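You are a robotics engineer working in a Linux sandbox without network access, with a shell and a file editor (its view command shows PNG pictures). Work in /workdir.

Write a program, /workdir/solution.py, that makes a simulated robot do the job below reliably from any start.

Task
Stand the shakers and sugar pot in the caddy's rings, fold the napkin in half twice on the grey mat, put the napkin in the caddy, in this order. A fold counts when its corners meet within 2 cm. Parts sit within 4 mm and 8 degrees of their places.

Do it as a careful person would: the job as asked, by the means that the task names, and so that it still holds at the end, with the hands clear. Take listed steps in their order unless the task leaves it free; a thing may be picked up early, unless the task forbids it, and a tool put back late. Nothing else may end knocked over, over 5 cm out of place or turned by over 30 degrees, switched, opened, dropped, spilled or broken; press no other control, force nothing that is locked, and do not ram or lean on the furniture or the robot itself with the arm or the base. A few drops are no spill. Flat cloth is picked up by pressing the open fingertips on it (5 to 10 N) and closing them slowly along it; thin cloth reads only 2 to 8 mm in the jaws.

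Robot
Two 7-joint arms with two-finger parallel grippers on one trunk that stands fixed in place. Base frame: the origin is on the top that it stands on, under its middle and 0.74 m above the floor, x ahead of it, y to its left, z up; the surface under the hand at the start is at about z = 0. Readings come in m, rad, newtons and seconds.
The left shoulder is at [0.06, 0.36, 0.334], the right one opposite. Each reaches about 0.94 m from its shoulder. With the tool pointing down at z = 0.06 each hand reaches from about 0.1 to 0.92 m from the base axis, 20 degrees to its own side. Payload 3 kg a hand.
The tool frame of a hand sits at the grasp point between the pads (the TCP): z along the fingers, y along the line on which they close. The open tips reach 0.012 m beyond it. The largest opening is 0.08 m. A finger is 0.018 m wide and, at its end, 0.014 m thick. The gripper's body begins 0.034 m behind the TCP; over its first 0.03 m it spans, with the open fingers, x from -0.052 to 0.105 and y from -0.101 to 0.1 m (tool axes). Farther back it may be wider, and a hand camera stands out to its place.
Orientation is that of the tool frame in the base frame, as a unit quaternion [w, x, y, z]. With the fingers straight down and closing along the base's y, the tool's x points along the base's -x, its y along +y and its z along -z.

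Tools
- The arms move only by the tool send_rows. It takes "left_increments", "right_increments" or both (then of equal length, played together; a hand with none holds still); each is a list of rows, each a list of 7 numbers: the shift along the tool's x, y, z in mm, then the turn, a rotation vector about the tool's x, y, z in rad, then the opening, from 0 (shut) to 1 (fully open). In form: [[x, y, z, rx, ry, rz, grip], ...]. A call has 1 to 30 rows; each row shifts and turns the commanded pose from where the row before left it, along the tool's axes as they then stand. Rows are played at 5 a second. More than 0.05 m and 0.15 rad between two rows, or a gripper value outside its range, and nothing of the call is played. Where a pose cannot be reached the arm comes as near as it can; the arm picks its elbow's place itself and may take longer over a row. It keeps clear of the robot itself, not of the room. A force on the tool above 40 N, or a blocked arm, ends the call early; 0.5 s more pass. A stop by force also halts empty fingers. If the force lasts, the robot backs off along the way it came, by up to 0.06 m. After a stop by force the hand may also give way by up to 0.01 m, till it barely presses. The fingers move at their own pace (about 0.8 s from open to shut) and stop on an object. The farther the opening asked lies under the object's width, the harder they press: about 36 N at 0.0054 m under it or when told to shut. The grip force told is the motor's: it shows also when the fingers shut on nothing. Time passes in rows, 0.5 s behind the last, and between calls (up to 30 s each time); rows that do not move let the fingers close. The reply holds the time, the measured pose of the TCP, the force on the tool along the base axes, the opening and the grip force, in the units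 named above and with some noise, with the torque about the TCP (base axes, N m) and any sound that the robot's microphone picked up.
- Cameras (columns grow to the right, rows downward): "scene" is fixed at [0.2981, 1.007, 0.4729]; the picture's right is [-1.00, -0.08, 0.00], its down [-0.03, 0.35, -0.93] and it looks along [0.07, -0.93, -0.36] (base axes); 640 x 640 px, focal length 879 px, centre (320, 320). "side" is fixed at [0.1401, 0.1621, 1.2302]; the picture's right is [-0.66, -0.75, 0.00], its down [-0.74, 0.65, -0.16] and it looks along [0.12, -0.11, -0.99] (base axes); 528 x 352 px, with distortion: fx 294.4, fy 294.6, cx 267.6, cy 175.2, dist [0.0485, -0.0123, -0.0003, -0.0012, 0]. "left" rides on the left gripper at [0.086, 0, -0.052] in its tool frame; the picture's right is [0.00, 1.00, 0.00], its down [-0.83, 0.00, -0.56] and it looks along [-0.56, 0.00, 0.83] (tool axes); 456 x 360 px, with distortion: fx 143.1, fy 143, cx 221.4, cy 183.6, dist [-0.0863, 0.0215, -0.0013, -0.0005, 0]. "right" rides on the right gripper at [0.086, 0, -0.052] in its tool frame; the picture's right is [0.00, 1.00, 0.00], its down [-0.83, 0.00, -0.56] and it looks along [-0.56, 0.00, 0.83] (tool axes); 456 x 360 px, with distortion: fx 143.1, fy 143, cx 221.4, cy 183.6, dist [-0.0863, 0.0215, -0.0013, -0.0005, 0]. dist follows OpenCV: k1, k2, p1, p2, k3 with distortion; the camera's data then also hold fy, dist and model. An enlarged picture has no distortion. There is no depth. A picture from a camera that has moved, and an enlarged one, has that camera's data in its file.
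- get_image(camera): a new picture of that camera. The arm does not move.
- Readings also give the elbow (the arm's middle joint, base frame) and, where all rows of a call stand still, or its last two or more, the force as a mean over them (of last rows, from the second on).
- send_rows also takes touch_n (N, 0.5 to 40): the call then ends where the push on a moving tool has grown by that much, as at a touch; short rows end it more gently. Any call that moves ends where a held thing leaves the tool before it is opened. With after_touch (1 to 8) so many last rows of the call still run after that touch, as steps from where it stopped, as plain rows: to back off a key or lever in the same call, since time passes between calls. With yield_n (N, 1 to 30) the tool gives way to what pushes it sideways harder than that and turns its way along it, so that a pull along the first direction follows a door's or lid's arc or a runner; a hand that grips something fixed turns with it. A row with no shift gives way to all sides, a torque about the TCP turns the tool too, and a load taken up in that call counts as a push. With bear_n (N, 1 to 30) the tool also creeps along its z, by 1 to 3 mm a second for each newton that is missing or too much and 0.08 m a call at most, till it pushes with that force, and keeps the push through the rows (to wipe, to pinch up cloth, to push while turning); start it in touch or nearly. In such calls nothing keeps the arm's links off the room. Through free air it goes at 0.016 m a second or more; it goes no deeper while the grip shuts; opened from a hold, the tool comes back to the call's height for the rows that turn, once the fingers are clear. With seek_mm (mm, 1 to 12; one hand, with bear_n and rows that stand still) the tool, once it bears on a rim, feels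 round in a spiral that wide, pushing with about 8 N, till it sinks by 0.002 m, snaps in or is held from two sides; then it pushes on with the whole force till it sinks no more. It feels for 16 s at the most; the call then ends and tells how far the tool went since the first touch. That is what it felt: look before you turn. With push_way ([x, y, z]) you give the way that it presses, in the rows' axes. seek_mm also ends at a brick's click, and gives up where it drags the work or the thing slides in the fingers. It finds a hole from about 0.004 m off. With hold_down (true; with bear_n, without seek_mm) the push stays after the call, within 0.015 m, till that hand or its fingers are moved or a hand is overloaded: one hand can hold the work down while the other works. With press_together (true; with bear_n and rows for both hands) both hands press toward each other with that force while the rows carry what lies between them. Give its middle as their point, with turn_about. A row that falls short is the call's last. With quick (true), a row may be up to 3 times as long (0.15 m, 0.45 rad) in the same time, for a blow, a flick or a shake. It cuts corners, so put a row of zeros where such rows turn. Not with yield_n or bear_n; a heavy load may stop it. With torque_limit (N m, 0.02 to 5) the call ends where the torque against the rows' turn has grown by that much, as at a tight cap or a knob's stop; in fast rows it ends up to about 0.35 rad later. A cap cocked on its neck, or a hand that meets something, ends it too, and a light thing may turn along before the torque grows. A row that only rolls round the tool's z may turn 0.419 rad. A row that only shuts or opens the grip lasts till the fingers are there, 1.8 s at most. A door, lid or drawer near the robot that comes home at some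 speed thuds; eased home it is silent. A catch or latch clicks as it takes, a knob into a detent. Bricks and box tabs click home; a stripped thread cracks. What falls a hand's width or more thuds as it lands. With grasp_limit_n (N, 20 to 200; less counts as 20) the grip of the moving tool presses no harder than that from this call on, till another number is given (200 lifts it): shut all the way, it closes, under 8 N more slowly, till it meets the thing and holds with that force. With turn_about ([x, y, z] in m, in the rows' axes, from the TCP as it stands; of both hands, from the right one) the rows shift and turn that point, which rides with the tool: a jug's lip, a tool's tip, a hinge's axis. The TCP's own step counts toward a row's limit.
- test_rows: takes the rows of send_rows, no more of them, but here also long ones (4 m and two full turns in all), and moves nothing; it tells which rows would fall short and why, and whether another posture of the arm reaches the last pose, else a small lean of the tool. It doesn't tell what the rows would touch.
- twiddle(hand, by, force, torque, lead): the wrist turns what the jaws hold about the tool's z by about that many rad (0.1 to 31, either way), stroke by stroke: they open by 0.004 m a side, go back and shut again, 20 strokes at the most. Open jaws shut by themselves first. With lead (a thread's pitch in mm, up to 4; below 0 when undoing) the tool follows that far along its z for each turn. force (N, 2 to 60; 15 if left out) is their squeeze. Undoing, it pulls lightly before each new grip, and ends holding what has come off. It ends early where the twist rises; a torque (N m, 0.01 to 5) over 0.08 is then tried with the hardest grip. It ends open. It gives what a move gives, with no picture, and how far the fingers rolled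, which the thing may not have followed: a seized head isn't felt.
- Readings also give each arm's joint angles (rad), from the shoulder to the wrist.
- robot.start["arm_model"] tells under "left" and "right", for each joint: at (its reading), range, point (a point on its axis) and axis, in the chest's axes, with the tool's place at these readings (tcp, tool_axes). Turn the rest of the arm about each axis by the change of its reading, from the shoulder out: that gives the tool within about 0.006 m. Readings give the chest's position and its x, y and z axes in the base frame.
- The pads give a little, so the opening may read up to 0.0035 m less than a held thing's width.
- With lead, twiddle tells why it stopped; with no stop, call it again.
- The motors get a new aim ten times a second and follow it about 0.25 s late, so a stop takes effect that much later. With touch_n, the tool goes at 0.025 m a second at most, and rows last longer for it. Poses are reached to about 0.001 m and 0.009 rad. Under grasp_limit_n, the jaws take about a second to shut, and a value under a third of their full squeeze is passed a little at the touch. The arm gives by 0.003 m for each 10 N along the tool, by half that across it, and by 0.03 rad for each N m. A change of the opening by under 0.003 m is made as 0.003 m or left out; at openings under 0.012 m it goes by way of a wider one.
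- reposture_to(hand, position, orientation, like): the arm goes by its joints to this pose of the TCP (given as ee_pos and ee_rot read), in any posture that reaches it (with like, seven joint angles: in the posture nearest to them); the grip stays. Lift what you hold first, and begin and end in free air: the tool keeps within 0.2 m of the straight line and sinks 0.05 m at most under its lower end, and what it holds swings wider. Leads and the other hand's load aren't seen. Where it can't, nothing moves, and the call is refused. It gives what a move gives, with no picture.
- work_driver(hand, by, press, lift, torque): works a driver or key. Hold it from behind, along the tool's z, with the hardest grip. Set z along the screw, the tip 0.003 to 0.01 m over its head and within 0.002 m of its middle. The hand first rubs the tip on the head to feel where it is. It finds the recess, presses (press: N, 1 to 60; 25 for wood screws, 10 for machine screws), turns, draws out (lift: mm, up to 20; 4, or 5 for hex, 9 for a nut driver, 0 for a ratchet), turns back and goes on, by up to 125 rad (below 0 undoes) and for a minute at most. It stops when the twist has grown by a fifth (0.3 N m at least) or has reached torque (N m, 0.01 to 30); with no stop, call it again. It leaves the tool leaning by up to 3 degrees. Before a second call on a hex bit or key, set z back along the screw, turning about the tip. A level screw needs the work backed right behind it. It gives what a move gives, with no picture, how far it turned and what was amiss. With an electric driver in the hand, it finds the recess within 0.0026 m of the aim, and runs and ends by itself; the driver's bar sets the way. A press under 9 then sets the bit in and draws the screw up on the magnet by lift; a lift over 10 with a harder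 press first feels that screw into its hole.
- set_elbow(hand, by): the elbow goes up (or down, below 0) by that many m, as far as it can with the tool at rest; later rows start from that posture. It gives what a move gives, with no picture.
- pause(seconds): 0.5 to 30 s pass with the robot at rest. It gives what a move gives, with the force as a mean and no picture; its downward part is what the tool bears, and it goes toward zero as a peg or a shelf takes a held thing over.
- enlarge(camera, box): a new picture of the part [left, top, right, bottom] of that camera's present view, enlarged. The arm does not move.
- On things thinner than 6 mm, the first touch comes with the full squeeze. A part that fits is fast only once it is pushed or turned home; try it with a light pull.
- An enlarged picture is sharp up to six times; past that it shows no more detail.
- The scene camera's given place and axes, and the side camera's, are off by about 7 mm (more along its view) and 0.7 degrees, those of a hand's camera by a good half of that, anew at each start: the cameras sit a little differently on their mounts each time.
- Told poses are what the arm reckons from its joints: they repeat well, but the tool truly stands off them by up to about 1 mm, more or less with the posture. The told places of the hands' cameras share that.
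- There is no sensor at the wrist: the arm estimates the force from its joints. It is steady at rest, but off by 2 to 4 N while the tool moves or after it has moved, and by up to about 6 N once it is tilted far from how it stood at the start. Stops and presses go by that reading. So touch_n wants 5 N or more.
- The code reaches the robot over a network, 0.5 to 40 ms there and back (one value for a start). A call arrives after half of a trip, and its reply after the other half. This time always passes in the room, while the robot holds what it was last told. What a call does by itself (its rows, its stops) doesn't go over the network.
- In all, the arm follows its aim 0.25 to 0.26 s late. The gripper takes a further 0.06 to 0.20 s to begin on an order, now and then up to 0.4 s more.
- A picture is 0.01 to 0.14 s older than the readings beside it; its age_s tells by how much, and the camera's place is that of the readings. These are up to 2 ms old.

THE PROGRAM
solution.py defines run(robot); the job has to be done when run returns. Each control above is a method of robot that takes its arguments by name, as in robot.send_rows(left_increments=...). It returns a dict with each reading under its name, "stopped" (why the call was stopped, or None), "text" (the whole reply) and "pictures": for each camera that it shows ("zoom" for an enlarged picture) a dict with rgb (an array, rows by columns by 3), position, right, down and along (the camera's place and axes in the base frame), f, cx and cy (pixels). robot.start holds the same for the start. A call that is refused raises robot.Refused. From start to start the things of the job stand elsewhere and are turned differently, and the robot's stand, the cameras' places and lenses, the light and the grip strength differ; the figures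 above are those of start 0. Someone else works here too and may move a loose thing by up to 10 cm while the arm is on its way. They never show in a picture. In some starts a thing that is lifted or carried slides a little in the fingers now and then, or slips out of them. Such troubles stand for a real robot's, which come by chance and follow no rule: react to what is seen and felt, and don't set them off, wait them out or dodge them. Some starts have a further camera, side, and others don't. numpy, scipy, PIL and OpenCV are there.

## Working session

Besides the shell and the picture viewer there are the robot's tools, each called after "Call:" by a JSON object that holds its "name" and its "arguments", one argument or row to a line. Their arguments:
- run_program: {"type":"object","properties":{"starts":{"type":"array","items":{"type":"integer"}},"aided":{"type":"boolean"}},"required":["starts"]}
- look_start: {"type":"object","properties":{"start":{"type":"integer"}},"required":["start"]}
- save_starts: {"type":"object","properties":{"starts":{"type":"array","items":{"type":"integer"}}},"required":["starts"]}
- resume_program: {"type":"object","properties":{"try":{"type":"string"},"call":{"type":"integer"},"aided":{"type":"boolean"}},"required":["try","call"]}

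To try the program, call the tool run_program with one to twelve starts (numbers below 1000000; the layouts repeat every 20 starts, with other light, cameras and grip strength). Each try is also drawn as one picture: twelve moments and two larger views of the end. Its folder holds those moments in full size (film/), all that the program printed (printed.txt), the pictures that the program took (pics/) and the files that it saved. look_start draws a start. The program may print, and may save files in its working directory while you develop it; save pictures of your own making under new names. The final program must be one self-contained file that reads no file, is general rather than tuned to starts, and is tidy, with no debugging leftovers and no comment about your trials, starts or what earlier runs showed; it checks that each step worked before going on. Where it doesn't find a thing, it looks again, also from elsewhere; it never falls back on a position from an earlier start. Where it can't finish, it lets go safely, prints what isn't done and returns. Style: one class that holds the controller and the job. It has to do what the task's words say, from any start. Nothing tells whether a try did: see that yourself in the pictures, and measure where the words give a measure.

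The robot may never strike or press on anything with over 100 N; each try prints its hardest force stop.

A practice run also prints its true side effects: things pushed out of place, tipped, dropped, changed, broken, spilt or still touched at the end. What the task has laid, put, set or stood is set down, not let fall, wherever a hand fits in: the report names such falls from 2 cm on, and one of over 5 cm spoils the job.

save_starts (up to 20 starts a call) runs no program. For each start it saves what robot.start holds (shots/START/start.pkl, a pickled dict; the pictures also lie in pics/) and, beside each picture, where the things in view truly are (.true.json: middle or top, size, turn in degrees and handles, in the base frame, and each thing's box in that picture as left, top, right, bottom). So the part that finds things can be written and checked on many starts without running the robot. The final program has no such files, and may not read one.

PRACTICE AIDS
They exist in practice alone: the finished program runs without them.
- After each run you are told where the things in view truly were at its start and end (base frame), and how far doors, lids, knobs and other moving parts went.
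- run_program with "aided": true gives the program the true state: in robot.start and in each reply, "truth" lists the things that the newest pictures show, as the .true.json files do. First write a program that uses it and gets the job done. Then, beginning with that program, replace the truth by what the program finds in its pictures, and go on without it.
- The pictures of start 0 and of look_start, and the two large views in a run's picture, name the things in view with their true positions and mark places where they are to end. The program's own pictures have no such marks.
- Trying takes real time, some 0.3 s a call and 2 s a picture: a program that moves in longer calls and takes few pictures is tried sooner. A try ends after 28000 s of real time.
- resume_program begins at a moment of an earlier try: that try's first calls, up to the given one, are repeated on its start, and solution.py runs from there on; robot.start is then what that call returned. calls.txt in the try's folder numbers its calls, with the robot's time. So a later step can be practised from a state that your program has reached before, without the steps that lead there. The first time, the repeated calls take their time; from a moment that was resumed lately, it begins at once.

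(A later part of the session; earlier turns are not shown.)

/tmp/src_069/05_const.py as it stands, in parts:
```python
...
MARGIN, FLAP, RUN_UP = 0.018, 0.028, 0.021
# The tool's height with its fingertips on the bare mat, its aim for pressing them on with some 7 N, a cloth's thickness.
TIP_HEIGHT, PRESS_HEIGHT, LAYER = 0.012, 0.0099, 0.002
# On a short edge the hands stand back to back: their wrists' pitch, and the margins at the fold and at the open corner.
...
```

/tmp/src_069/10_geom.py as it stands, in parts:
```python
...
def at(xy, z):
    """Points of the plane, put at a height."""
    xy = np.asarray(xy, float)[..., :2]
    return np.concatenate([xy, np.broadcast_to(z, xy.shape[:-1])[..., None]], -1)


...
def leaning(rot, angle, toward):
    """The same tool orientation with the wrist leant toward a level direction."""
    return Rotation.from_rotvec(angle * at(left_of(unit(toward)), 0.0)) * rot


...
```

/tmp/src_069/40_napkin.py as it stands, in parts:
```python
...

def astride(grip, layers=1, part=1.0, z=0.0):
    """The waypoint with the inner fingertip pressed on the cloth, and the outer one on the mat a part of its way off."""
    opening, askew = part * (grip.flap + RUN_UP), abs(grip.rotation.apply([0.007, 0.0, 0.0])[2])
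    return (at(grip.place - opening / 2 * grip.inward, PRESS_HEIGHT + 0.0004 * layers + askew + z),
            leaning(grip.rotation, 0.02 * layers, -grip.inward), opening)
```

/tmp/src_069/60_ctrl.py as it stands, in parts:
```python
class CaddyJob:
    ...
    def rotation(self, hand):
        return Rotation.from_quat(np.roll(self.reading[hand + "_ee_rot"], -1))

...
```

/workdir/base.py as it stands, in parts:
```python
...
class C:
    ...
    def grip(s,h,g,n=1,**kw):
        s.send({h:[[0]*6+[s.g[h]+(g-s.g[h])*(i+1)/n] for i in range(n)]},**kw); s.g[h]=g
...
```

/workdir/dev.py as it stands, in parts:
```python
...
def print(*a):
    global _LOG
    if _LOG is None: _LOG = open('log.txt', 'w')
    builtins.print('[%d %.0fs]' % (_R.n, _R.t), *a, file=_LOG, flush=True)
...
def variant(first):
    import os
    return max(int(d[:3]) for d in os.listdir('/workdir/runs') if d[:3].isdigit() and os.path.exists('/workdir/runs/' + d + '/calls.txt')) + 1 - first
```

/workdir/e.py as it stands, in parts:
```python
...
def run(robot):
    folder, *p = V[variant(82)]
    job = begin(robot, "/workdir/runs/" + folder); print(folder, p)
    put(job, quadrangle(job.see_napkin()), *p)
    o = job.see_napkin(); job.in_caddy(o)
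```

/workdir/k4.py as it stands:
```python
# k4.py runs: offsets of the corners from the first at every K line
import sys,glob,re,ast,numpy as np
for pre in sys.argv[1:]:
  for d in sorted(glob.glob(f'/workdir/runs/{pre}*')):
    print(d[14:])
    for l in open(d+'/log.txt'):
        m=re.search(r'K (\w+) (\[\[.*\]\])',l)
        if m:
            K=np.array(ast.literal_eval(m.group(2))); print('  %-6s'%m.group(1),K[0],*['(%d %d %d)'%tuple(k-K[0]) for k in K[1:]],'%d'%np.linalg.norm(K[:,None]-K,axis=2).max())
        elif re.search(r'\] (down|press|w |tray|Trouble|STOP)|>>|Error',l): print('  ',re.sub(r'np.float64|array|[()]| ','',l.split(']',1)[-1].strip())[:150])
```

```bash
cd /workdir
python3 - <<'E'
import re
p='src/40_napkin.py'; s=open(p).read()
a=s.index('def astride'); 
s=s[:a]+'''def astride(grip, layers=1, part=1.0, z=0.0):
    """The waypoint with the inner fingertip pressed on the cloth, and the outer one on the mat a part of its way off."""
    opening = part * (grip.flap + RUN_UP)
    lean = SQUASHED * layers / (max(opening, 0.02) + TIP_THICKNESS)
    height = TIP_HEIGHT + abs(grip.rotation.apply([0.008, 0.0, 0.0])[2]) + SQUASHED * layers - lean * opening / 2
    return (at(grip.place - opening / 2 * grip.inward, height - PRESS + z), leaning(grip.rotation, lean, -grip.inward),
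            opening)
'''
open(p,'w').write(s)
p='src/05_const.py'; s=open(p).read()
s=s.replace('''# The tool's height with its fingertips on the bare mat, its aim for pressing them on with some 7 N, a cloth's thickness.
TIP_HEIGHT, PRESS_HEIGHT, LAYER = 0.012, 0.0099, 0.002''','''# The tool's height with its fingertips on the bare mat, and how much lower it aims to press them on with some 7 N.
TIP_HEIGHT, PRESS, TIP_THICKNESS = 0.012, 0.002, 0.014
# A layer of the cloth, lying loose and under a fingertip.
LAYER, SQUASHED = 0.002, 0.0008''')
open(p,'w').write(s)
s=open('e.py').read()
s=s.replace('< 0.42','< 0.0').replace('variant(82)','variant(86)')
open('e.py','w').write(s)
E
sh mk.sh; grep -n "def leaning" -A4 src/10_geom.py
```

```text
41:def leaning(rot, angle, toward):
42-    """The same tool orientation with the wrist leant toward a level direction."""
43-    return Rotation.from_rotvec(angle * at(left_of(unit(toward)), 0.0)) * rot
44-
45-
```

Call:
{"name": "resume_program", "arguments": {
  "try": "073_start16",
  "call": 93,
  "aided": true
}}

```text
start 16: the program ran to its end; ended at 220 s after 20 calls; force stops 0; side effects: none; picture: runs/086_start16/film.png
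truly, at the start (base frame, m): shaker middle [0.283, 0.231, 0.037], turned 97.0 degrees; shaker middle [0.336, 0.282, 0.037], turned 86.0 degrees; sugar pot middle [0.38, 0.358, 0.037], turned 58.0 degrees; napkin middle [0.276, 0.108, 0.014], its own corners [[0.219, 0.187, 0.001], [0.19, 0.031, 0.001], [0.351, 0.022, 0.001], [0.353, 0.205, 0.001]], 30% lying open; grey mat top [0.4, -0.285, 0.0], turned 90.0 degrees; caddy top [0.575, 0.125, 0.005], turned 90.0 degrees; caddy middle [0.544, 0.125, 0.013], turned 90.0 degrees
truly, at the end (base frame, m): shaker middle [0.283, 0.231, 0.037], turned 97.0 degrees; shaker middle [0.336, 0.282, 0.037], turned 86.0 degrees; sugar pot middle [0.38, 0.358, 0.037], turned 58.0 degrees; napkin middle [0.56, 0.115, 0.014], its own corners [[0.463, -0.003, 0.043], [0.625, 0.049, 0.021], [0.624, 0.049, 0.026], [0.656, 0.054, 0.007]], 31% lying open; grey mat top [0.4, -0.285, 0.0], turned 90.0 degrees; caddy top [0.575, 0.125, 0.005], turned 90.0 degrees; caddy middle [0.544, 0.125, 0.013], turned 90.0 degrees
```

Call:
{"name": "resume_program", "arguments": {
  "try": "074_start3",
  "call": 105,
  "aided": true
}}

```text
start 3: the program ran to its end; ended at 249 s after 22 calls; force stops 3, the hardest at 40 N; side effects: none; picture: runs/087_start3/film.png
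truly, at the start (base frame, m): shaker middle [0.132, 0.166, 0.037], turned 78.0 degrees; shaker middle [0.346, 0.255, 0.037], turned 122.0 degrees; sugar pot middle [0.369, 0.358, 0.037], turned 122.0 degrees; napkin middle [0.276, 0.108, 0.014], its own corners [[0.219, 0.187, 0.001], [0.19, 0.031, 0.001], [0.351, 0.022, 0.001], [0.353, 0.205, 0.001]], 30% lying open; grey mat top [0.4, -0.285, 0.0], turned 90.0 degrees; caddy top [0.575, 0.125, 0.005], turned 90.0 degrees; caddy middle [0.544, 0.125, 0.013], turned 90.0 degrees
truly, at the end (base frame, m): shaker middle [0.132, 0.166, 0.037], turned 78.0 degrees; shaker middle [0.346, 0.255, 0.037], turned 122.0 degrees; sugar pot middle [0.369, 0.358, 0.037], turned 122.0 degrees; napkin middle [0.563, 0.133, 0.014], its own corners [[0.662, 0.062, 0.012], [0.521, 0.184, 0.02], [0.511, 0.181, 0.027], [0.655, 0.07, 0.018]], 23% lying open; grey mat top [0.4, -0.285, 0.0], turned 90.0 degrees; caddy top [0.575, 0.125, 0.005], turned 90.0 degrees; caddy middle [0.544, 0.125, 0.013], turned 90.0 degrees
```

Call:
{"name": "resume_program", "arguments": {
  "try": "076_start9",
  "call": 121,
  "aided": true
}}

```text
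start 9: the program ran to its end; ended at 297 s after 22 calls; force stops 1, the hardest at 40 N; side effects: none; picture: runs/088_start9/film.png
truly, at the start (base frame, m): shaker middle [0.17, 0.244, 0.037], turned 77.0 degrees; shaker middle [0.234, 0.257, 0.037], turned 87.0 degrees; sugar pot middle [0.266, 0.326, 0.037], turned 115.0 degrees; napkin middle [0.276, 0.108, 0.014], its own corners [[0.219, 0.187, 0.001], [0.19, 0.031, 0.001], [0.351, 0.022, 0.001], [0.353, 0.205, 0.001]], 30% lying open; grey mat top [0.4, -0.285, 0.0], turned 90.0 degrees; caddy top [0.575, 0.125, 0.005], turned 90.0 degrees; caddy middle [0.544, 0.125, 0.013], turned 90.0 degrees
truly, at the end (base frame, m): shaker middle [0.17, 0.244, 0.037], turned 77.0 degrees; shaker middle [0.234, 0.257, 0.037], turned 87.0 degrees; sugar pot middle [0.266, 0.326, 0.037], turned 115.0 degrees; napkin middle [0.574, 0.118, 0.013], its own corners [[0.64, 0.052, 0.009], [0.649, 0.052, 0.021], [0.66, 0.041, 0.01], [0.673, 0.066, 0.006]], 26% lying open; grey mat top [0.4, -0.285, 0.0], turned 90.0 degrees; caddy top [0.575, 0.125, 0.005], turned 90.0 degrees; caddy middle [0.544, 0.125, 0.013], turned 90.0 degrees
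```

```bash
cd /workdir; python3 k4.py 086 087 088 | grep -v "Trouble\|>>att"
```

```text
086_start16
  seen2  [ 385 -274    3] (2 10 -1) (-9 8 4) (3 12 15) 19
   press[0.0163,4.1,0.066,0.0159,7.4,-0.175]
  held   [ 397 -268    8] (19 5 6) (15 2 23) (22 12 27) 36
   wrel[[-24.0,-33.0,-21.0],[-5.0,-28.0,-15.0],[-9.0,-31.0,2.0],[-2.0,-21.0,6.0]]
  air    [463  -4  41] (7 56 188) (4 53 205) (12 63 208) 217
   w[0.0025,0.0065]
  laid   [463  -3  43] (151 54 -27) (148 51 -10) (155 60 -7) 166
  seen2  [463  -3  43] (162 52 -22) (161 52 -17) (193 57 -36) 204
   tray[0.56820.11590.0050.20290.185]0.10660270106148180.2740662497312514
087_start3
  seen2  [ 385 -284    3] (7 -6 1) (7 -8 -2) (21 12 0) 24
   STOP[[0.0,1.0,3.0],[0.402,-0.253,0.015],0.0519,[-0.34,0.46,0.72,2.73,1.06,-0.13,-2.24]]
   STOP[[2.0,3.0,35.0],[0.41,-0.254,0.016],0.0505,[-0.35,0.48,0.72,2.71,1.06,-0.14,-2.25]]
   STOP[[0.0,5.0,34.0],[0.406,-0.254,0.016],0.0331,[-0.36,0.48,0.74,2.72,1.06,-0.15,-2.25]]
   press[0.0164,3.4,0.136,0.0156,34.4,-0.152]
  held   [ 391 -263   33] (-19 -19 -27) (-19 -23 -31) (4 -2 3) 46
   wrel[[-15.0,-9.0,3.0],[-34.0,-28.0,-24.0],[-34.0,-32.0,-28.0],[-11.0,-11.0,6.0]]
  air    [471  72 245] (-8 135 -121) (-4 133 -131) (3 0 2) 188
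   w[0.0033,0.0024]
  laid   [611  72  33] (-86 113 -4) (-97 110 0) (2 -1 3) 148
  seen2  [662  62  12] (-141 122 8) (-151 119 15) (-7 8 6) 192
   tray[0.57030.12860.11250.16690.1722]0.090310985345008350.2207387937312772
088_start9
  seen2  [ 409 -281    5] (2 5 -1) (6 -5 5) (7 18 13) 24
   STOP[[-1.0,-2.0,5.0],[0.427,-0.247,0.015],0.0216,[-0.25,0.44,0.3,2.71,-0.7,-0.05,-0.95]]
   press[0.0169,5.7,0.131,0.0155,8.6,-0.084]
  held   [ 444 -273   18] (-6 4 -2) (-2 -8 21) (0 18 26) 31
   wrel[[2.0,-27.0,-10.0],[-4.0,-23.0,-12.0],[0.0,-35.0,11.0],[2.0,-9.0,16.0]]
  air    [475  49 231] (-6 4 -2) (1 -8 21) (5 18 26) 33
   w[0.0037,0.0034]
  laid   [619  47  21] (-9 6 1) (2 -7 23) (3 19 26) 32
  seen2  [640  52   9] (9 0 12) (20 -11 1) (33 14 -3) 35
   tray[0.57840.11720.0550.17350.1843]0.101088293237756770.2490238140913378
```

```bash
cd /workdir; ls runs | sed -n '/^04[1-9]/p' | tr '\n' ' '; python3 k4.py 041 042 043 044 045 046 047 048 | grep -v "Trouble\|>>\|press" | cut -c1-90; ls runs/047*/
```

```text
041_start1 042_start1 043_start1 044_start1 045_start1 046_start1 047_start1 048_start1 049_start13 041_start1
  held   [ 368 -236    5] (6 17 9) (16 7 6) (-2 15 -4) 22
  hang   [ 406 -238   91] (-5 16 10) (-2 6 22) (12 18 -5) 32
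  laid   [550  51   6] (-23 12 12) (-7 -1 13) (28 23 -1) 53
  open   [545  51   6] (-36 15 5) (-36 4 11) (32 32 0) 74
042_start1
  held   [ 371 -240    9] (4 18 4) (8 16 4) (0 10 -8) 18
  hang   [ 402 -240  104] (-7 17 1) (-11 16 16) (21 15 -14) 43
  laid   [523  62  12] (-3 22 6) (3 7 20) (44 1 -6) 52
  open   [521  58   6] (-12 34 0) (-16 -4 6) (48 7 0) 65
043_start1
  held   [ 366 -234    6] (8 14 9) (20 5 9) (-1 13 -3) 25
  hang   [ 432 -235   93] (-7 12 11) (-8 1 25) (20 15 -11) 47
  laid   [500  48  10] (7 13 9) (19 2 8) (-11 23 -3) 38
  open   [495  47   7] (-1 17 13) (7 7 11) (-6 24 0) 24
044_start1
  held   [ 365 -251   10] (5 20 4) (17 16 5) (-4 12 -7) 24
  hang   [ 439 -252   83] (-3 23 8) (-1 16 18) (21 16 -15) 39
  laid   [513  26  13] (2 26 6) (13 18 5) (-18 25 -6) 33
  open   [511  26  11] (-5 25 6) (-3 21 8) (-16 25 -3) 29
045_start1
  held   [ 368 -240    7] (6 15 7) (19 8 9) (-5 13 -4) 27
  hang   [ 428 -243  102] (-12 17 8) (-9 9 19) (16 13 -10) 38
  laid   [549  40  14] (4 20 7) (15 11 7) (-5 17 -7) 25
  open   [540  41  11] (-21 21 -4) (-26 13 3) (4 16 -5) 31
046_start1
   raiseRuntimeErrorstopped
   RuntimeError:stoppedinrow15lefthand:theheldthingleftthetool;thecommandedposeisnowthemea
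047_start1
  held   [ 368 -237    7] (7 15 7) (19 9 8) (-3 12 -4) 25
  hang   [ 439 -238   94] (-18 17 12) (-13 6 23) (20 15 -10) 47
  laid   [546  46  11] (5 20 9) (16 9 8) (-4 19 -4) 25
  opened [532  47   5] (-27 22 3) (-30 12 9) (9 18 0) 40
  up     [529  49   9] (-23 20 0) (-27 11 8) (12 16 -3) 40
048_start1
  held   [ 360 -242   10] (5 21 5) (18 14 5) (-1 9 -7) 23
  hang   [ 419 -242   88] (-1 17 9) (-1 12 21) (29 5 -1) 37
  laid   [532  45  15] (3 22 4) (15 13 4) (8 7 -8) 22
  opened [495  58   7] (-1 14 10) (3 4 9) (42 -5 -2) 48
  up     [495  57   6] (1 12 11) (4 2 11) (42 -4 1) 45
calls.txt
film
film.png
log.txt
p015.pkl
p017.pkl
p019.pkl
p024.pkl
pics
printed.txt
solution.py
start.pkl
```

```bash
cd /workdir; awk '/dev harness/{f=1} f' runs/047_start1/solution.py | awk '/def between/{g=1} g' | head -70 | cut -c1-200; grep "pinch\|press" runs/04[3-8]*/log.txt | cut -c1-170 | head -12
```

```text
def between(job): return (job.position('left') + job.position('right')) / 2
def variant(first):
    import os
    return max(int(d[:3]) for d in os.listdir('/workdir/runs') if d[:3].isdigit() and os.path.exists('/workdir/runs/' + d + '/calls.txt')) + 1 - first
@guarded
def run(robot):
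    job=begin(robot,'/workdir/runs/034_start1'); self=job
    Q=np.array([[338, -242], [503, -253], [510, -78], [350, -73]])/1000
    k=variant(47)
    w,bear,stub,back,bo=[(0.08,8,0.014,0.068,13),(0.06,8,0.02,0.055,13),(0.07,8,0.025,0.065,20)][k]
    print('V',k,w,bear,stub,back,bo); c=Q.mean(0)
    grips = edge_grips(Q[[2,1]], -1, SIDE_BY_SIDE, stub+w/2)
    def pics(tag,half=0.1):
        snap(job,sum(job.position(h) for h in grips)/len(grips)-0.02*UP,0.11)
        trueK(job,tag,False)
    self.settle_at("right", at(grips["right"].place, 0.18), grips["right"].rotation, w)
    self.travel("left", at(grips["left"].place, 0.1), grips["left"].rotation, w, 0.13)
    self.carry_edge(grips,[(0,0.018+z) for z in (0.04, 0.02, 0.008, 0.004, 0.002)],0.045)
    self.move({hand: [(None,)] * 4 for hand in grips}, bear_n=bear)
    for _ in range(3):
        W={h:self.width(h) for h in grips}; n=int(max(W.values())/0.007)+1
        if self.attempt(self.move,{hand: [(None, None, (1 - part) * W[hand]) for part in np.arange(1, n+1) / n] for hand in grips}, bear_n=bear, grasp_limit_n=200): break
    self.move({hand: [(self.position(hand) + z * UP,None,0) for z in (0.006, 0.014)] for hand in grips})
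    print("pinch", [(self.position(hand), self.width(hand)) for hand in grips]); trueK(job,'held')
    self.carry_edge(grips, ((0.0, 0.04), (0.0, 0.19)), 0.02); trueK(job,'hang')
    rest=0.165-stub-w
    ends=edge_grips([in_frame(self.caddy, (-0.0825+rest+back, side * 0.0875)) for side in (1, -1)], -1, SIDE_BY_SIDE,0.0)
    d=rest+back+0.01
    self.carry_edge(ends, ((d, 0.19),(d, rest+0.04),(d-0.045,rest*0.8+0.025),(d-rest-0.005,0.05),(0,0.045),(0.005,0.024)), 0.012)
    self.move({hand: [(None,)] * 5 for hand in grips}, bear_n=bo); print('z',[job.position(h)[2] for h in HANDS]); pics('laid')
    self.move({hand: [(self.position(hand)-at(g.inward,0)*part*(w/2-back), None, part * w) for part in np.arange(1, 17) / 16] for hand, g in ends.items()}, bear_n=bo); print('z',[job.position(h)[2] fo
    self.move({hand: [(self.position(hand) + z * UP,) for z in (0.006, 0.06)] for hand in grips}); pics('up')
    job.leave_napkin(); job.park('left'); job.look_from_above('right',job.caddy,0.13,(0.0,0.0))
runs/043_start1/log.txt:[7 209s] pinch [(array([ 0.4558, -0.0949,  0.0255]), 0.0059), (array([ 0.4489, -0.231 ,  0.0253]), 0.0056)]
runs/044_start1/log.txt:[7 207s] pinch [(array([ 0.4658, -0.0952,  0.0258]), 0.0029), (array([ 0.4591, -0.2316,  0.0254]), 0.0052)]
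runs/045_start1/log.txt:[7 209s] pinch [(array([ 0.4563, -0.0947,  0.0275]), 0.0059), (array([ 0.45  , -0.2322,  0.0268]), 0.0036)]
runs/047_start1/log.txt:[8 209s] pinch [(array([ 0.4563, -0.0946,  0.0274]), 0.0037), (array([ 0.4501, -0.232 ,  0.0251]), 0.0037)]
runs/048_start1/log.txt:[8 205s] pinch [(array([ 0.46  , -0.0945,  0.026 ]), 0.0029), (array([ 0.454 , -0.232 ,  0.0252]), 0.0031)]
```

```bash
cd /workdir; for s in 1 13; do echo == $s; grep ">>\|seen0\|span" runs/069_start$s/log.txt | tail -7 | cut -c1-250; done; grep -h ">>" runs/069*/log.txt | grep -v "limit\|as was asked" | cut -d']' -f2 | cut -c1-130 | sort | uniq -c | sort -rn | head; python3 - <<'E'
import pickle
for s in range(20):
    try: st=pickle.load(open(f'/workdir/shots/{s}/start.pkl','rb'))
    except Exception as e: print(s,e); continue
    import numpy as np
    print(s, np.round(np.add(st['arm_model']['right']['point'][0],st['chest position']),3), np.round(st['pictures']['scene']['position'],2), end=' | ')
E
```

```text
== 1
[21 36s] K seen0 [[219, 187, 1], [190, 31, 1], [351, 22, 1], [353, 205, 1]] open 0.3 top 0.043 gaps [159, 183, 135, 161, 211, 238]
[31 56s] K seen0 [[279, -72, 5], [255, -402, 1], [554, -418, 1], [511, -114, 1]] open 0.78 top 0.024 gaps [331, 307, 236, 299, 442, 385]
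[37 71s]    >> swing stopped in row 1 (right hand): the force on the tool changed by as much as was asked; the commanded pose now lies on the row's line, as far along as the tool got
[37 71s] span [ 0.2099 -0.    ] [[4.2, -1.9, -0.6], [-2.7, -0.5, -1.1]]
    self.lay_out(span)
== 13
[46 92s] K seen0 [[280, -360, 2], [283, -110, 1], [616, -102, 7], [616, -365, 3]] open 0.86 top 0.016 gaps [250, 263, 336, 333, 424, 419]
[59 112s] K seen0 [[256, -347, 2], [344, -111, 1], [640, -266, 6], [460, -492, 1]] open 0.75 top 0.035 gaps [252, 289, 250, 334, 392, 398]
[73 147s] K seen0 [[249, -366, 3], [344, -336, 14], [631, -256, 4], [464, -493, 1]] open 0.61 top 0.035 gaps [100, 290, 250, 298, 398, 198]
[79 162s] span [0.3119 0.0005] [[-0.6, 0.2, 0.4], [-1.1, -1.3, 1.0]]
[80 166s]    >> swing left hand out of reach, approached as far as the arm can: row 16 (row 16: the arm would meet the other arm; short by 0.02 m and 0.035 rad)
    if not (clean and (self.fold_hanging(span) or self.fold_hanging(span))):
    self.swing([(self.lane(far - back, ahead), z, span, lean) for back, ahead, z, lean in
      3     >> pinch right hand out of reach, approached as far as the arm can: row 1
      1     >> swing left hand out of reach, approached as far as the arm can: row 16 (row 16: the arm would meet the other arm; short by 
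0 [ 0.06  -0.36   0.334] [0.3  1.01 0.47] | 1 [ 0.06  -0.36   0.334] [0.46 1.36 0.64] | 2 [ 0.06  -0.36   0.334] [0.58 1.04 0.37] | 3 [ 0.06  -0.36   0.334] [0.51 1.01 0.49] | 4 [ 0.06  -0.36   0.334] [0.38 1.7  0.75] | 5 [ 0.06  -0.36   0.334] [0.27 0.96 0.57] | 6 [ 0.06  -0.36   0.334] [0.6  1.36 0.47] | 7 [ 0.06  -0.36   0.334] [0.6  0.97 0.39] | 8 [ 0.06  -0.36   0.334] [0.6  0.98 0.4 ] | 9 [ 0.06  -0.36   0.334] [0.24 0.98 0.49] | 10 [ 0.06  -0.36   0.334] [0.3  0.99 0.45] | 11 [ 0.06  -0.36   0.334] [0.16 0.94 0.61] | 12 [ 0.06  -0.36   0.334] [0.58 1.03 0.46] | 13 [ 0.06  -0.36   0.334] [0.52 0.93 0.42] | 14 [ 0.06  -0.36   0.334] [0.11 0.9  0.55] | 15 [ 0.06  -0.36   0.334] [0.18 0.96 0.52] | 16 [ 0.06  -0.36   0.334] [0.02 2.17 1.  ] | 17 [ 0.06  -0.36   0.334] [0.15 1.01 0.43] | 18 [ 0.06  -0.36   0.334] [0.44 0.21 1.24] | 19 [ 0.06  -0.36   0.334] [0.45 1.38 0.48] | 
```

```bash
cd /workdir; cat src/10_geom.py | sed -n 1,70p | grep "^def\|^[A-Z]"; sed -n 1,250p src/70_stand.py
```

```text
def unit(v):
def length(v):
def heading(v):
def direction(angle):
def left_of(v):
def wrap(angle):
def at(xy, z):
def pointing_down(yaw=0.0, pitch=0.0):
def leaning(rot, angle, toward):
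def in_frame(frame, local):
def turned(v, angle):
def rectangle(box):
def bounding_box(points):

    # ------------------------------------------------------------ the shakers and the pot

    def locate_caddy(self):
        for centre in ((0.42, 0.1), (0.42, 0.28), (0.42, -0.08)):
            view = self.look_from_above("right", np.array(centre), 0.36)
            rough = find_caddy(view)
            if rough is None:
                continue
            caddy, match = fit_caddy(self.look("right", in_frame(rough, (-0.03, 0.0)), 0.17, CADDY_TOP), rough, 0.01, 0.05)
            if match > 0.58:
                self.caddy = caddy
                return
        raise RuntimeError("the caddy wasn't found")

    def ring_place(self, ring):
        return in_frame(self.caddy, RINGS[ring][1])

    def seated(self, ring):
        return Thing(RINGS[ring][0], self.ring_place(ring), None, CADDY_FLOOR)

    def fence(self):
        """How far ahead the hands may go: little beyond the mat and the caddy."""
        return max(rectangle(self.mat)[:, 0].max(), self.caddy[0] + TRAY_HALF) + 0.05

    def survey(self):
        """Find the shakers and the pot that aren't in the rings yet."""
        wanted = [kind for ring, (kind, _, _) in enumerate(RINGS) if ring not in self.filled]
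        views = []
        for hand, centre, shift in SURVEY_POSES:
            self.park(OTHER[hand])
            views.append(self.look_from_above(hand, np.array(centre), 0.25, shift, pitch=0.45, top=THING_TOP))
            if len(views) > 1:
                self.loose = find_things(views, wanted, [self.ring_place(ring) for ring in self.filled])
                if len(self.loose) == len(wanted):
                    return

    def posts(self, taken):
        """What a hand must keep clear of: the robot's own parts, the caddy and the things but for one."""
        posts = [(0.0, 0.0, 0.08, 0.0, 0.14)]
        posts += [(*self.ring_place(ring), bore + RING_WALL, 0.0, CADDY_TOP) for ring, (_, _, bore) in enumerate(RINGS)]
        rim = rectangle((*self.caddy, *[2 * TRAY_HALF - 0.01] * 2))
        posts += [(*point, 0.007, 0.0, CADDY_TOP) for a, b in zip(rim, np.roll(rim, 1, 0))
                  for point in np.linspace(a, b, 14, endpoint=False)]
        for x, y, z in self.shoulder.values():
            posts += [(x, y, 0.075, 0.0, z), (x, y, 0.13, z - 0.07, z + 0.1)]
        for thing in self.loose + [self.seated(ring) for ring in self.filled]:
            radius = THINGS[thing.kind]["radius"]
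            if thing is not taken and thing.yaw is None:
                posts.append((*thing.place, radius, 0.0, THING_TOP + thing.floor))
            elif thing is not taken:
                posts += [(*thing.place + k * direction(thing.yaw), radius, 0.0, 2 * radius) for k in (-0.035, 0.0, 0.01)]
        return posts

    def hand_yaws(self, hand, position, pitch, opening, posts, yaws=None):
        """Those of some yaws with which a hand can go to a place along its fingers, as (merit, yaw)."""
        points, fence, options = hand_points(opening), self.fence(), []
        for yaw in np.arange(24) * np.pi / 12 if yaws is None else yaws:
            rotation = pointing_down(yaw, pitch)
            if all(self.reaches(hand, backed_off(position, rotation, back), rotation) for back in (0, 0.1)):
                passed = [backed_off(position, rotation, back) + rotation.apply(points) for back in (0, 0.03, 0.06, 0.1)]
                room = clearance(np.concatenate(passed), posts, fence)
                if room > 0.002:
                    turn = abs(wrap(yaw - self.bearing(hand, position)))
                    options.append((min(room, 0.012) + 0.1 * min(room, 0.04) - 0.0012 * turn, yaw))
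        return options

    def side_spot(self):
        return self.mat[:2] + [0.03, 0.1]

    def goals(self, hand, thing, pitch, yaw, posts):
        """Where a thing, taken with this pitch and yaw, can be put next, as (merit, thing as put, tool rotation).

        A standing thing goes into a ring. A fallen one is stood up on the mat if it is held steeply enough,
        else laid there so that it can be.
        """
        opening = 2 * THINGS[thing.kind]["radius"] + 0.014
        if thing.yaw is None:
            ends = [(-0.002 * ring, self.seated(ring), pitch) for ring in range(len(RINGS))
                    if RINGS[ring][0] == thing.kind and ring not in self.filled]
        else:
            upright = Thing(thing.kind, self.side_spot(), None, 0.0)
            ends = [(0.05, upright, pitch - np.pi / 2) if pitch == STEEP else (0.0, upright._replace(yaw=0.0), pitch)]
        goals = []
        for bonus, put, last_pitch in ends:
            for merit, last_yaw in self.hand_yaws(hand, hold_point(put), last_pitch, opening, posts):
                if put.yaw is not None:
                    put = put._replace(yaw=thing.yaw + last_yaw - yaw)
                    merit += 0.01 * np.sin(put.yaw)
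                goals.append((merit + bonus, put, pointing_down(last_yaw, last_pitch)))
        return sorted(goals, key=lambda goal: -goal[0])[:2]

    def carrying_way(self, hand, thing, taking, goal, posts):
        """The lowest way, to above a goal, on which hand and load pass over the napkin and clear all else."""
        grasp, shape = hold_point(thing), THINGS[thing.kind]
        load = [girdle(thing, UP, shape["radius"], z, np.arange(8) * np.pi / 4)[0] for z in (0.0, 0.035, 0.07)]
        points = np.r_[hand_points(2 * shape["radius"]), taking.inv().apply(np.concatenate(load) - grasp)]
        for height in max(grasp[2], goal[0][2] - CADDY_FLOOR) + np.array([0.048, 0.07, 0.095]):
            for short in (0.0, 0.09):
                way = self.route(hand, (grasp, taking), (goal[0] - [short, 0.0, 0.0], goal[1]), height)[:3]
                way += [(at(goal[0], height), goal[1])] * bool(short)
                if clearance(swept(points, way), posts, self.fence()) > 0.006:
                    return way
        return None

    def plan_transfer(self, thing):
        """A hand, its rotation, its way and the thing as put down, for moving a thing; None if there are none."""
        posts, grasp, plans = self.posts(thing), hold_point(thing), []
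        opening = 2 * THINGS[thing.kind]["radius"] + 0.026
        if thing.yaw is None:
            grips = [(pitch, None) for pitch in (0.0, 0.2, -0.2, -0.4, -0.6)]
        else:
            grips = [(pitch, [yaw]) for pitch in (0.0, 0.3, 0.6, -0.2) for yaw in (thing.yaw, thing.yaw + np.pi)]
            grips.append((STEEP, [thing.yaw]))
        for hand in HANDS:
            for pitch, yaws in grips:
                options = self.hand_yaws(hand, grasp, pitch, opening, posts, yaws)
                for gain, put, setting in self.goals(hand, thing, pitch, options[0][1], posts) if options else ():
                    plans += [(merit + gain - 0.006 * abs(pitch), hand, pointing_down(yaw, pitch), put, setting)
                              for merit, yaw in options]
        for _, hand, taking, put, setting in sorted(plans, key=lambda plan: -plan[0])[:60]:
            goal = (hold_point(put), setting)
            way = self.carrying_way(hand, thing, taking, goal, posts)
            if way:
                self.park(OTHER[hand])
                coming = self.route(hand, self.pose(hand), (backed_off(grasp, taking), taking), CLEAR_HEIGHT)
                if self.feasible({hand: coming + [(grasp,)] + way + [goal, (backed_off(*goal),)]}):
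                    return hand, taking, way, put
        return None

    def inspect(self, hand, thing, rotation):
        """The thing's pose as seen from where the hand is about to take it."""
        self.travel(hand, backed_off(hold_point(thing), rotation), rotation, 2 * THINGS[thing.kind]["radius"] + 0.026)
        seen, edges, band = fit_thing([self.look(hand, thing.place, 0.07, THING_TOP)], thing, 0.045, ANY_YAW)
        print("inspect", seen, edges, band)
        if edges[0] < 0.56 or edges[0] + band[0] < 0.72:
            raise RuntimeError(f"the {thing.kind} isn't where it was")
        return seen

    def take_thing(self, hand, thing, rotation):
        grasp, diameter = hold_point(thing), 2 * THINGS[thing.kind]["radius"]
        if thing.yaw is not None:
            rotation = Rotation.from_euler("z", wrap(2 * (thing.yaw - yaw_of(rotation))) / 2) * rotation
            grasp = grasp + 0.002 * UP
        self.move({hand: [(backed_off(grasp, rotation, 0.05), rotation)]})
        if self.move({hand: [(grasp,)]}, touch_n=9) and length(self.position(hand) - grasp) > 0.012:
            raise RuntimeError(f"the hand met something on its way to the {thing.kind}")
        self.set_opening({hand: 0.0}, grasp_limit_n=40)
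        if abs(self.width(hand) - diameter) > 0.007:
            raise RuntimeError(f"the {thing.kind} wasn't caught")
        self.held = [hand]

    def let_go(self, hand):
        self.set_opening({hand: min(FULL_OPENING, self.width(hand) + 0.016)})
        self.held = []
        self.move({hand: [(backed_off(*self.pose(hand), 0.05),), (backed_off(*self.pose(hand)),)]}, 0.025)

    def put_in_ring(self, hand, ring):
        kind, height = RINGS[ring][0], hold_point(self.seated(ring))[2]
        self.check_caddy(hand, 0.005)
        self.move({hand: [(at(self.ring_place(ring), height + CADDY_TOP + 0.006),)]}, 0.02)
        self.lower(hand, height - 0.008)
        if self.position(hand)[2] > height + 0.013:
            self.move({hand: [(None,)] * 2}, bear_n=8, seek_mm=7)
        elif self.position(hand)[2] > height + 0.003:
            self.lower(hand, height - 0.004, 10)
        print("depth", self.position(hand)[2] - height)
        if self.position(hand)[2] > height + 0.013:
            raise RuntimeError(f"the {kind} didn't go into its ring")
        self.let_go(hand)
        if not self.check_caddy(hand, 0.005) or not self.ring_holds(hand, ring):
            self.caddy = None
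            raise RuntimeError(f"the {kind} doesn't stand in its ring")
        self.filled.add(ring)

    def check_caddy(self, hand, reach):
        """Refine the caddy's pose from where the hand is; whether it is seen there."""
        view = self.look(hand, in_frame(self.caddy, (-0.11, 0.0)), np.array([0.08, 0.13]), CADDY_TOP)
        caddy, match = fit_caddy(view, self.caddy, reach, 0.016)
        print("caddy", caddy, match)
        if match > 0.56:
            self.caddy = caddy
        return match > 0.56

    def ring_holds(self, hand, ring):
        thing = self.seated(ring)
        seen, edges, _ = fit_thing([self.look(hand, thing.place, 0.05, THING_TOP)], thing, 0.008)
        print("seated", seen.place - thing.place, edges)
        return edges[0] > 0.6 and length(seen.place - thing.place) < 0.005

    def move_one_thing(self):
        """Take the next loose thing a stage further: onto its foot, or into a ring."""
        for thing in sorted(self.loose, key=lambda thing: (length(thing.place - self.side_spot()) > 0.08,
                                                           thing.kind, -thing.place[0])):
            plan = self.plan_transfer(thing)
            if plan:
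                break
        else:
            raise RuntimeError("no way to take the shakers or the pot was found")
        hand, taking, way, put = plan
        print("plan", thing, hand, round(yaw_of(taking), 2), way[0][0][2].round(3), len(way), put)
        seen = self.inspect(hand, thing, taking)
        self.loose = [seen if other is thing else other for other in self.loose]
        if (length(seen.place - thing.place) > 0.01 or (seen.yaw is None) != (thing.yaw is None)
                or (seen.yaw is not None and abs(wrap(seen.yaw - thing.yaw)) > 0.3)):
            return
        self.take_thing(hand, seen, taking)
        self.loose = [other for other in self.loose if other is not seen]
        self.move({hand: [(at(self.position(hand), way[0][0][2]),), *way[1:], (hold_point(put) + 0.04 * UP,)]}, 0.022)
        if put.floor:
            self.put_in_ring(hand, min(range(len(RINGS)), key=lambda ring: length(self.ring_place(ring) - put.place)))
        else:
            self.lower(hand, hold_point(put)[2] - 0.01)
            self.let_go(hand)
            self.loose.append(put)

    def stand_things(self):
        troubles = 0
        for _ in range(30):
            try:
                if self.caddy is None:
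                    self.locate_caddy()
                if len(self.filled) == len(RINGS):
                    return
                if not self.loose:
                    self.survey()
                self.move_one_thing()
            except RuntimeError as trouble:
                print(trouble)
                troubles += 1
                self.loose = []
                self.withdraw()
                if troubles > 6:
                    break
        raise RuntimeError("the shakers and the pot aren't all in their rings")

    def withdraw(self):
        """After a trouble: set down what is still held, on the mat if that can be reached, and lift the hands."""
        hands, self.held = self.held, []
        for hand in (hand for hand in hands if self.width(hand) > 0.02):
            spot = self.side_spot()
            self.attempt(self.move, {hand: [(backed_off(*self.pose(hand), 0.03),)]})
            self.attempt(self.travel, hand, at(spot, 0.1), self.rotation(hand), step=0.022)
            self.attempt(self.lower, hand, 0.012)
        for hand in HANDS:
            if self.position(hand)[2] < CLEAR_HEIGHT - 0.01:
                self.attempt(self.let_go, hand)
        for hand in sorted(HANDS, key=lambda hand: self.position(hand)[1] * (1 if hand == "right" else -1)):
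            self.attempt(self.park, hand)
```

```bash
cd /workdir; ls; cat src/00_head.py src/05_const.py src/10_geom.py
```

```text
base.py
dev.py
e.py
f1.py
f2.py
f3.py
k4.py
kin.py
kl.sh
ks.py
lg.sh
lib.py
mk.sh
mont.py
mounts018.pkl
nv.py
ortho.py
pics
pk.py
pv.py
runs
shots
solution.py
src
start0
t.py
t_cal.py
v
"""Set the caddy: shakers and sugar pot into their rings, then the napkin, folded twice, into the tray."""
from collections import namedtuple

import cv2
import numpy as np
from scipy import ndimage
from scipy.optimize import least_squares, minimize
from scipy.spatial.transform import Rotation

HANDS = ("left", "right")
UP = np.array([0.0, 0.0, 1.0])
OTHER = {"left": "right", "right": "left"}
FULL_OPENING, CLEAR_HEIGHT, STEEP = 0.08, 0.15, 0.9
WRIST_MIDDLE, WRIST_RANGE = {"left": -0.785, "right": 0.785}, 2.7
SURVEY_POSES = (("right", (0.27, 0.24), (0.09, -0.28)), ("right", (0.27, 0.24), (0.05, -0.08)),
                ("left", (0.27, 0.24), (0.15, 0.23)), ("right", (0.3, -0.15), (0.12, -0.15)),
                ("left", (0.45, 0.2), (0.0, 0.12)), ("right", (0.4, -0.15), (0.03, 0.15)))

# The caddy's shape in its own frame: origin in the tray's middle, rings toward -x.
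TRAY_HALF, TRAY_WALL, CADDY_FLOOR, CADDY_TOP = 0.1155, 0.004, 0.005, 0.026
RING_WALL = 0.0027
RINGS = (("shaker", (-0.147, -0.0777), 0.019), ("sugar pot", (-0.147, 0.0), 0.026),
         ("shaker", (-0.147, 0.0777), 0.019))

# Outline (radius, height) of each thing, rims seen from the side, and its coloured band.
THINGS = {
    "shaker": {"radius": 0.017, "hold": 0.049, "band": (0.036, 0.046), "rims": ((0.0158, 0.0555),),
               "outline": ((0.0165, 0.0), (0.017, 0.05), (0.0158, 0.0655), (0.012, 0.07), (0.007, 0.073))},
    "sugar pot": {"radius": 0.024, "hold": 0.046, "band": (0.016, 0.034), "rims": ((0.022, 0.049), (0.022, 0.053)),
                  "outline": ((0.0235, 0.0), (0.024, 0.045), (0.022, 0.053))},
}
THING_TOP = 0.073
ANY_YAW = (None, *np.arange(24) * np.pi / 12)
Thing = namedtuple("Thing", "kind place yaw floor")
Corner = namedtuple("Corner", "point inward merit index")
NAPKIN = 0.335
Grip = namedtuple("Grip", "place inward rotation flap", defaults=(0.0,))
# An edge is pinched MARGIN from the corner, with one fingertip FLAP inside the edge and the other RUN_UP outside it.
MARGIN, FLAP, RUN_UP = 0.018, 0.028, 0.021
# The tool's height with its fingertips on the bare mat, and how much lower it aims to press them on with some 7 N.
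TIP_HEIGHT, PRESS, TIP_THICKNESS = 0.012, 0.002, 0.014
# A layer of the cloth, lying loose and under a fingertip.
LAYER, SQUASHED = 0.002, 0.0008
# On a short edge the hands stand back to back: their wrists' pitch, and the margins at the fold and at the open corner.
BACK_TO_BACK, SHORT_MARGINS = -0.18, (0.015, 0.027)
# Stations of a hand that lays an edge: how far beyond the edge's place, the fingertips' height, the opening.
# A pinch folds the edge over, and once let go that strip stands up. It is either stroked down, or taken again by its
# faces, bent the other way and let fall, after which it lies flat.
SET_DOWN = ((-0.053, 0.022, 0.0), (-0.038, 0.005, 0.0))
OPEN_UP = ((-0.038, 0.005, 0.008), (-0.038, 0.005, 0.022))
STROKE = (*[(-0.018, 0.005, 0.06)] * 3, *((-0.014 + 0.004 * k, 0.002, 0.052 - 0.0076 * k) for k in range(6)),
          (0.006, 0.002, 0.014), (0.006, 0.012, 0.014))
TAKE_AGAIN = (*[(-0.031, 0.004, 0.036)] * 3, *((-0.029 + 0.002 * k, 0.003, 0.03 - 0.006 * k) for k in range(5)),
              *[(-0.019, 0.003, 0.0)] * 4)
BEND_BACK = ((-0.019, 0.024, 0.0), (-0.057, 0.024, 0.0), (-0.077, 0.014, 0.0))
BRING_OVER = ((-0.045, 0.044, 0.0), (-0.023, 0.029, 0.0))
LET_FALL = (*[(-0.02, 0.029, 0.012)] * 3, (-0.013, 0.032, 0.045), *[(-0.007, 0.035, 0.08)] * 2)


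# ---------------------------------------------------------------- geometry

def unit(v):
    v = np.asarray(v, float)
    return v / (np.linalg.norm(v, axis=-1, keepdims=True) + 1e-12)


def length(v):
    return float(np.linalg.norm(v))


def heading(v):
    return float(np.arctan2(v[1], v[0]))


def direction(angle):
    return np.stack([np.cos(angle), np.sin(angle)], -1)


def left_of(v):
    return np.array([-v[1], v[0]])


def wrap(angle):
    return (angle + np.pi) % (2 * np.pi) - np.pi


def at(xy, z):
    """Points of the plane, put at a height."""
    xy = np.asarray(xy, float)[..., :2]
    return np.concatenate([xy, np.broadcast_to(z, xy.shape[:-1])[..., None]], -1)


def pointing_down(yaw=0.0, pitch=0.0):
    """Tool orientation; its back faces yaw (the camera the other way) and the wrist leans back by pitch."""
    return Rotation.from_euler("ZY", [yaw, pitch]) * Rotation.from_matrix(np.diag([-1.0, 1.0, -1.0]))


def leaning(rot, angle, toward):
    """The same tool orientation with the wrist leant toward a level direction."""
    return Rotation.from_rotvec(angle * at(left_of(unit(toward)), 0.0)) * rot


def in_frame(frame, local):
    """Base-frame place of points given in a level frame (x, y, angle)."""
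    along = direction(frame[2])
    local = np.asarray(local, float)
    return frame[:2] + local[..., :1] * along + local[..., 1:] * left_of(along)


def turned(v, angle):
    return in_frame(np.array([0.0, 0.0, angle]), v)


def rectangle(box):
    """Corners, anticlockwise, of (x, y, angle, length, width)."""
    along = direction(box[2])
    signs = np.array([[-1, -1], [1, -1], [1, 1], [-1, 1]]) / 2
    return np.array(box[:2]) + signs[:, :1] * box[3] * along + signs[:, 1:] * box[4] * left_of(along)


def bounding_box(points):
    """Smallest (x, y, angle, length, width) round some points, with the angle nearest to the base's x."""
    centre, size, angle = cv2.minAreaRect(np.float32(points) * 1000)
    quarters = round(angle / 90)
    size = size[::-1] if quarters % 2 else size
    return np.array([centre[0] / 1000, centre[1] / 1000, np.radians(angle - 90 * quarters),
                     size[0] / 1000, size[1] / 1000])
```

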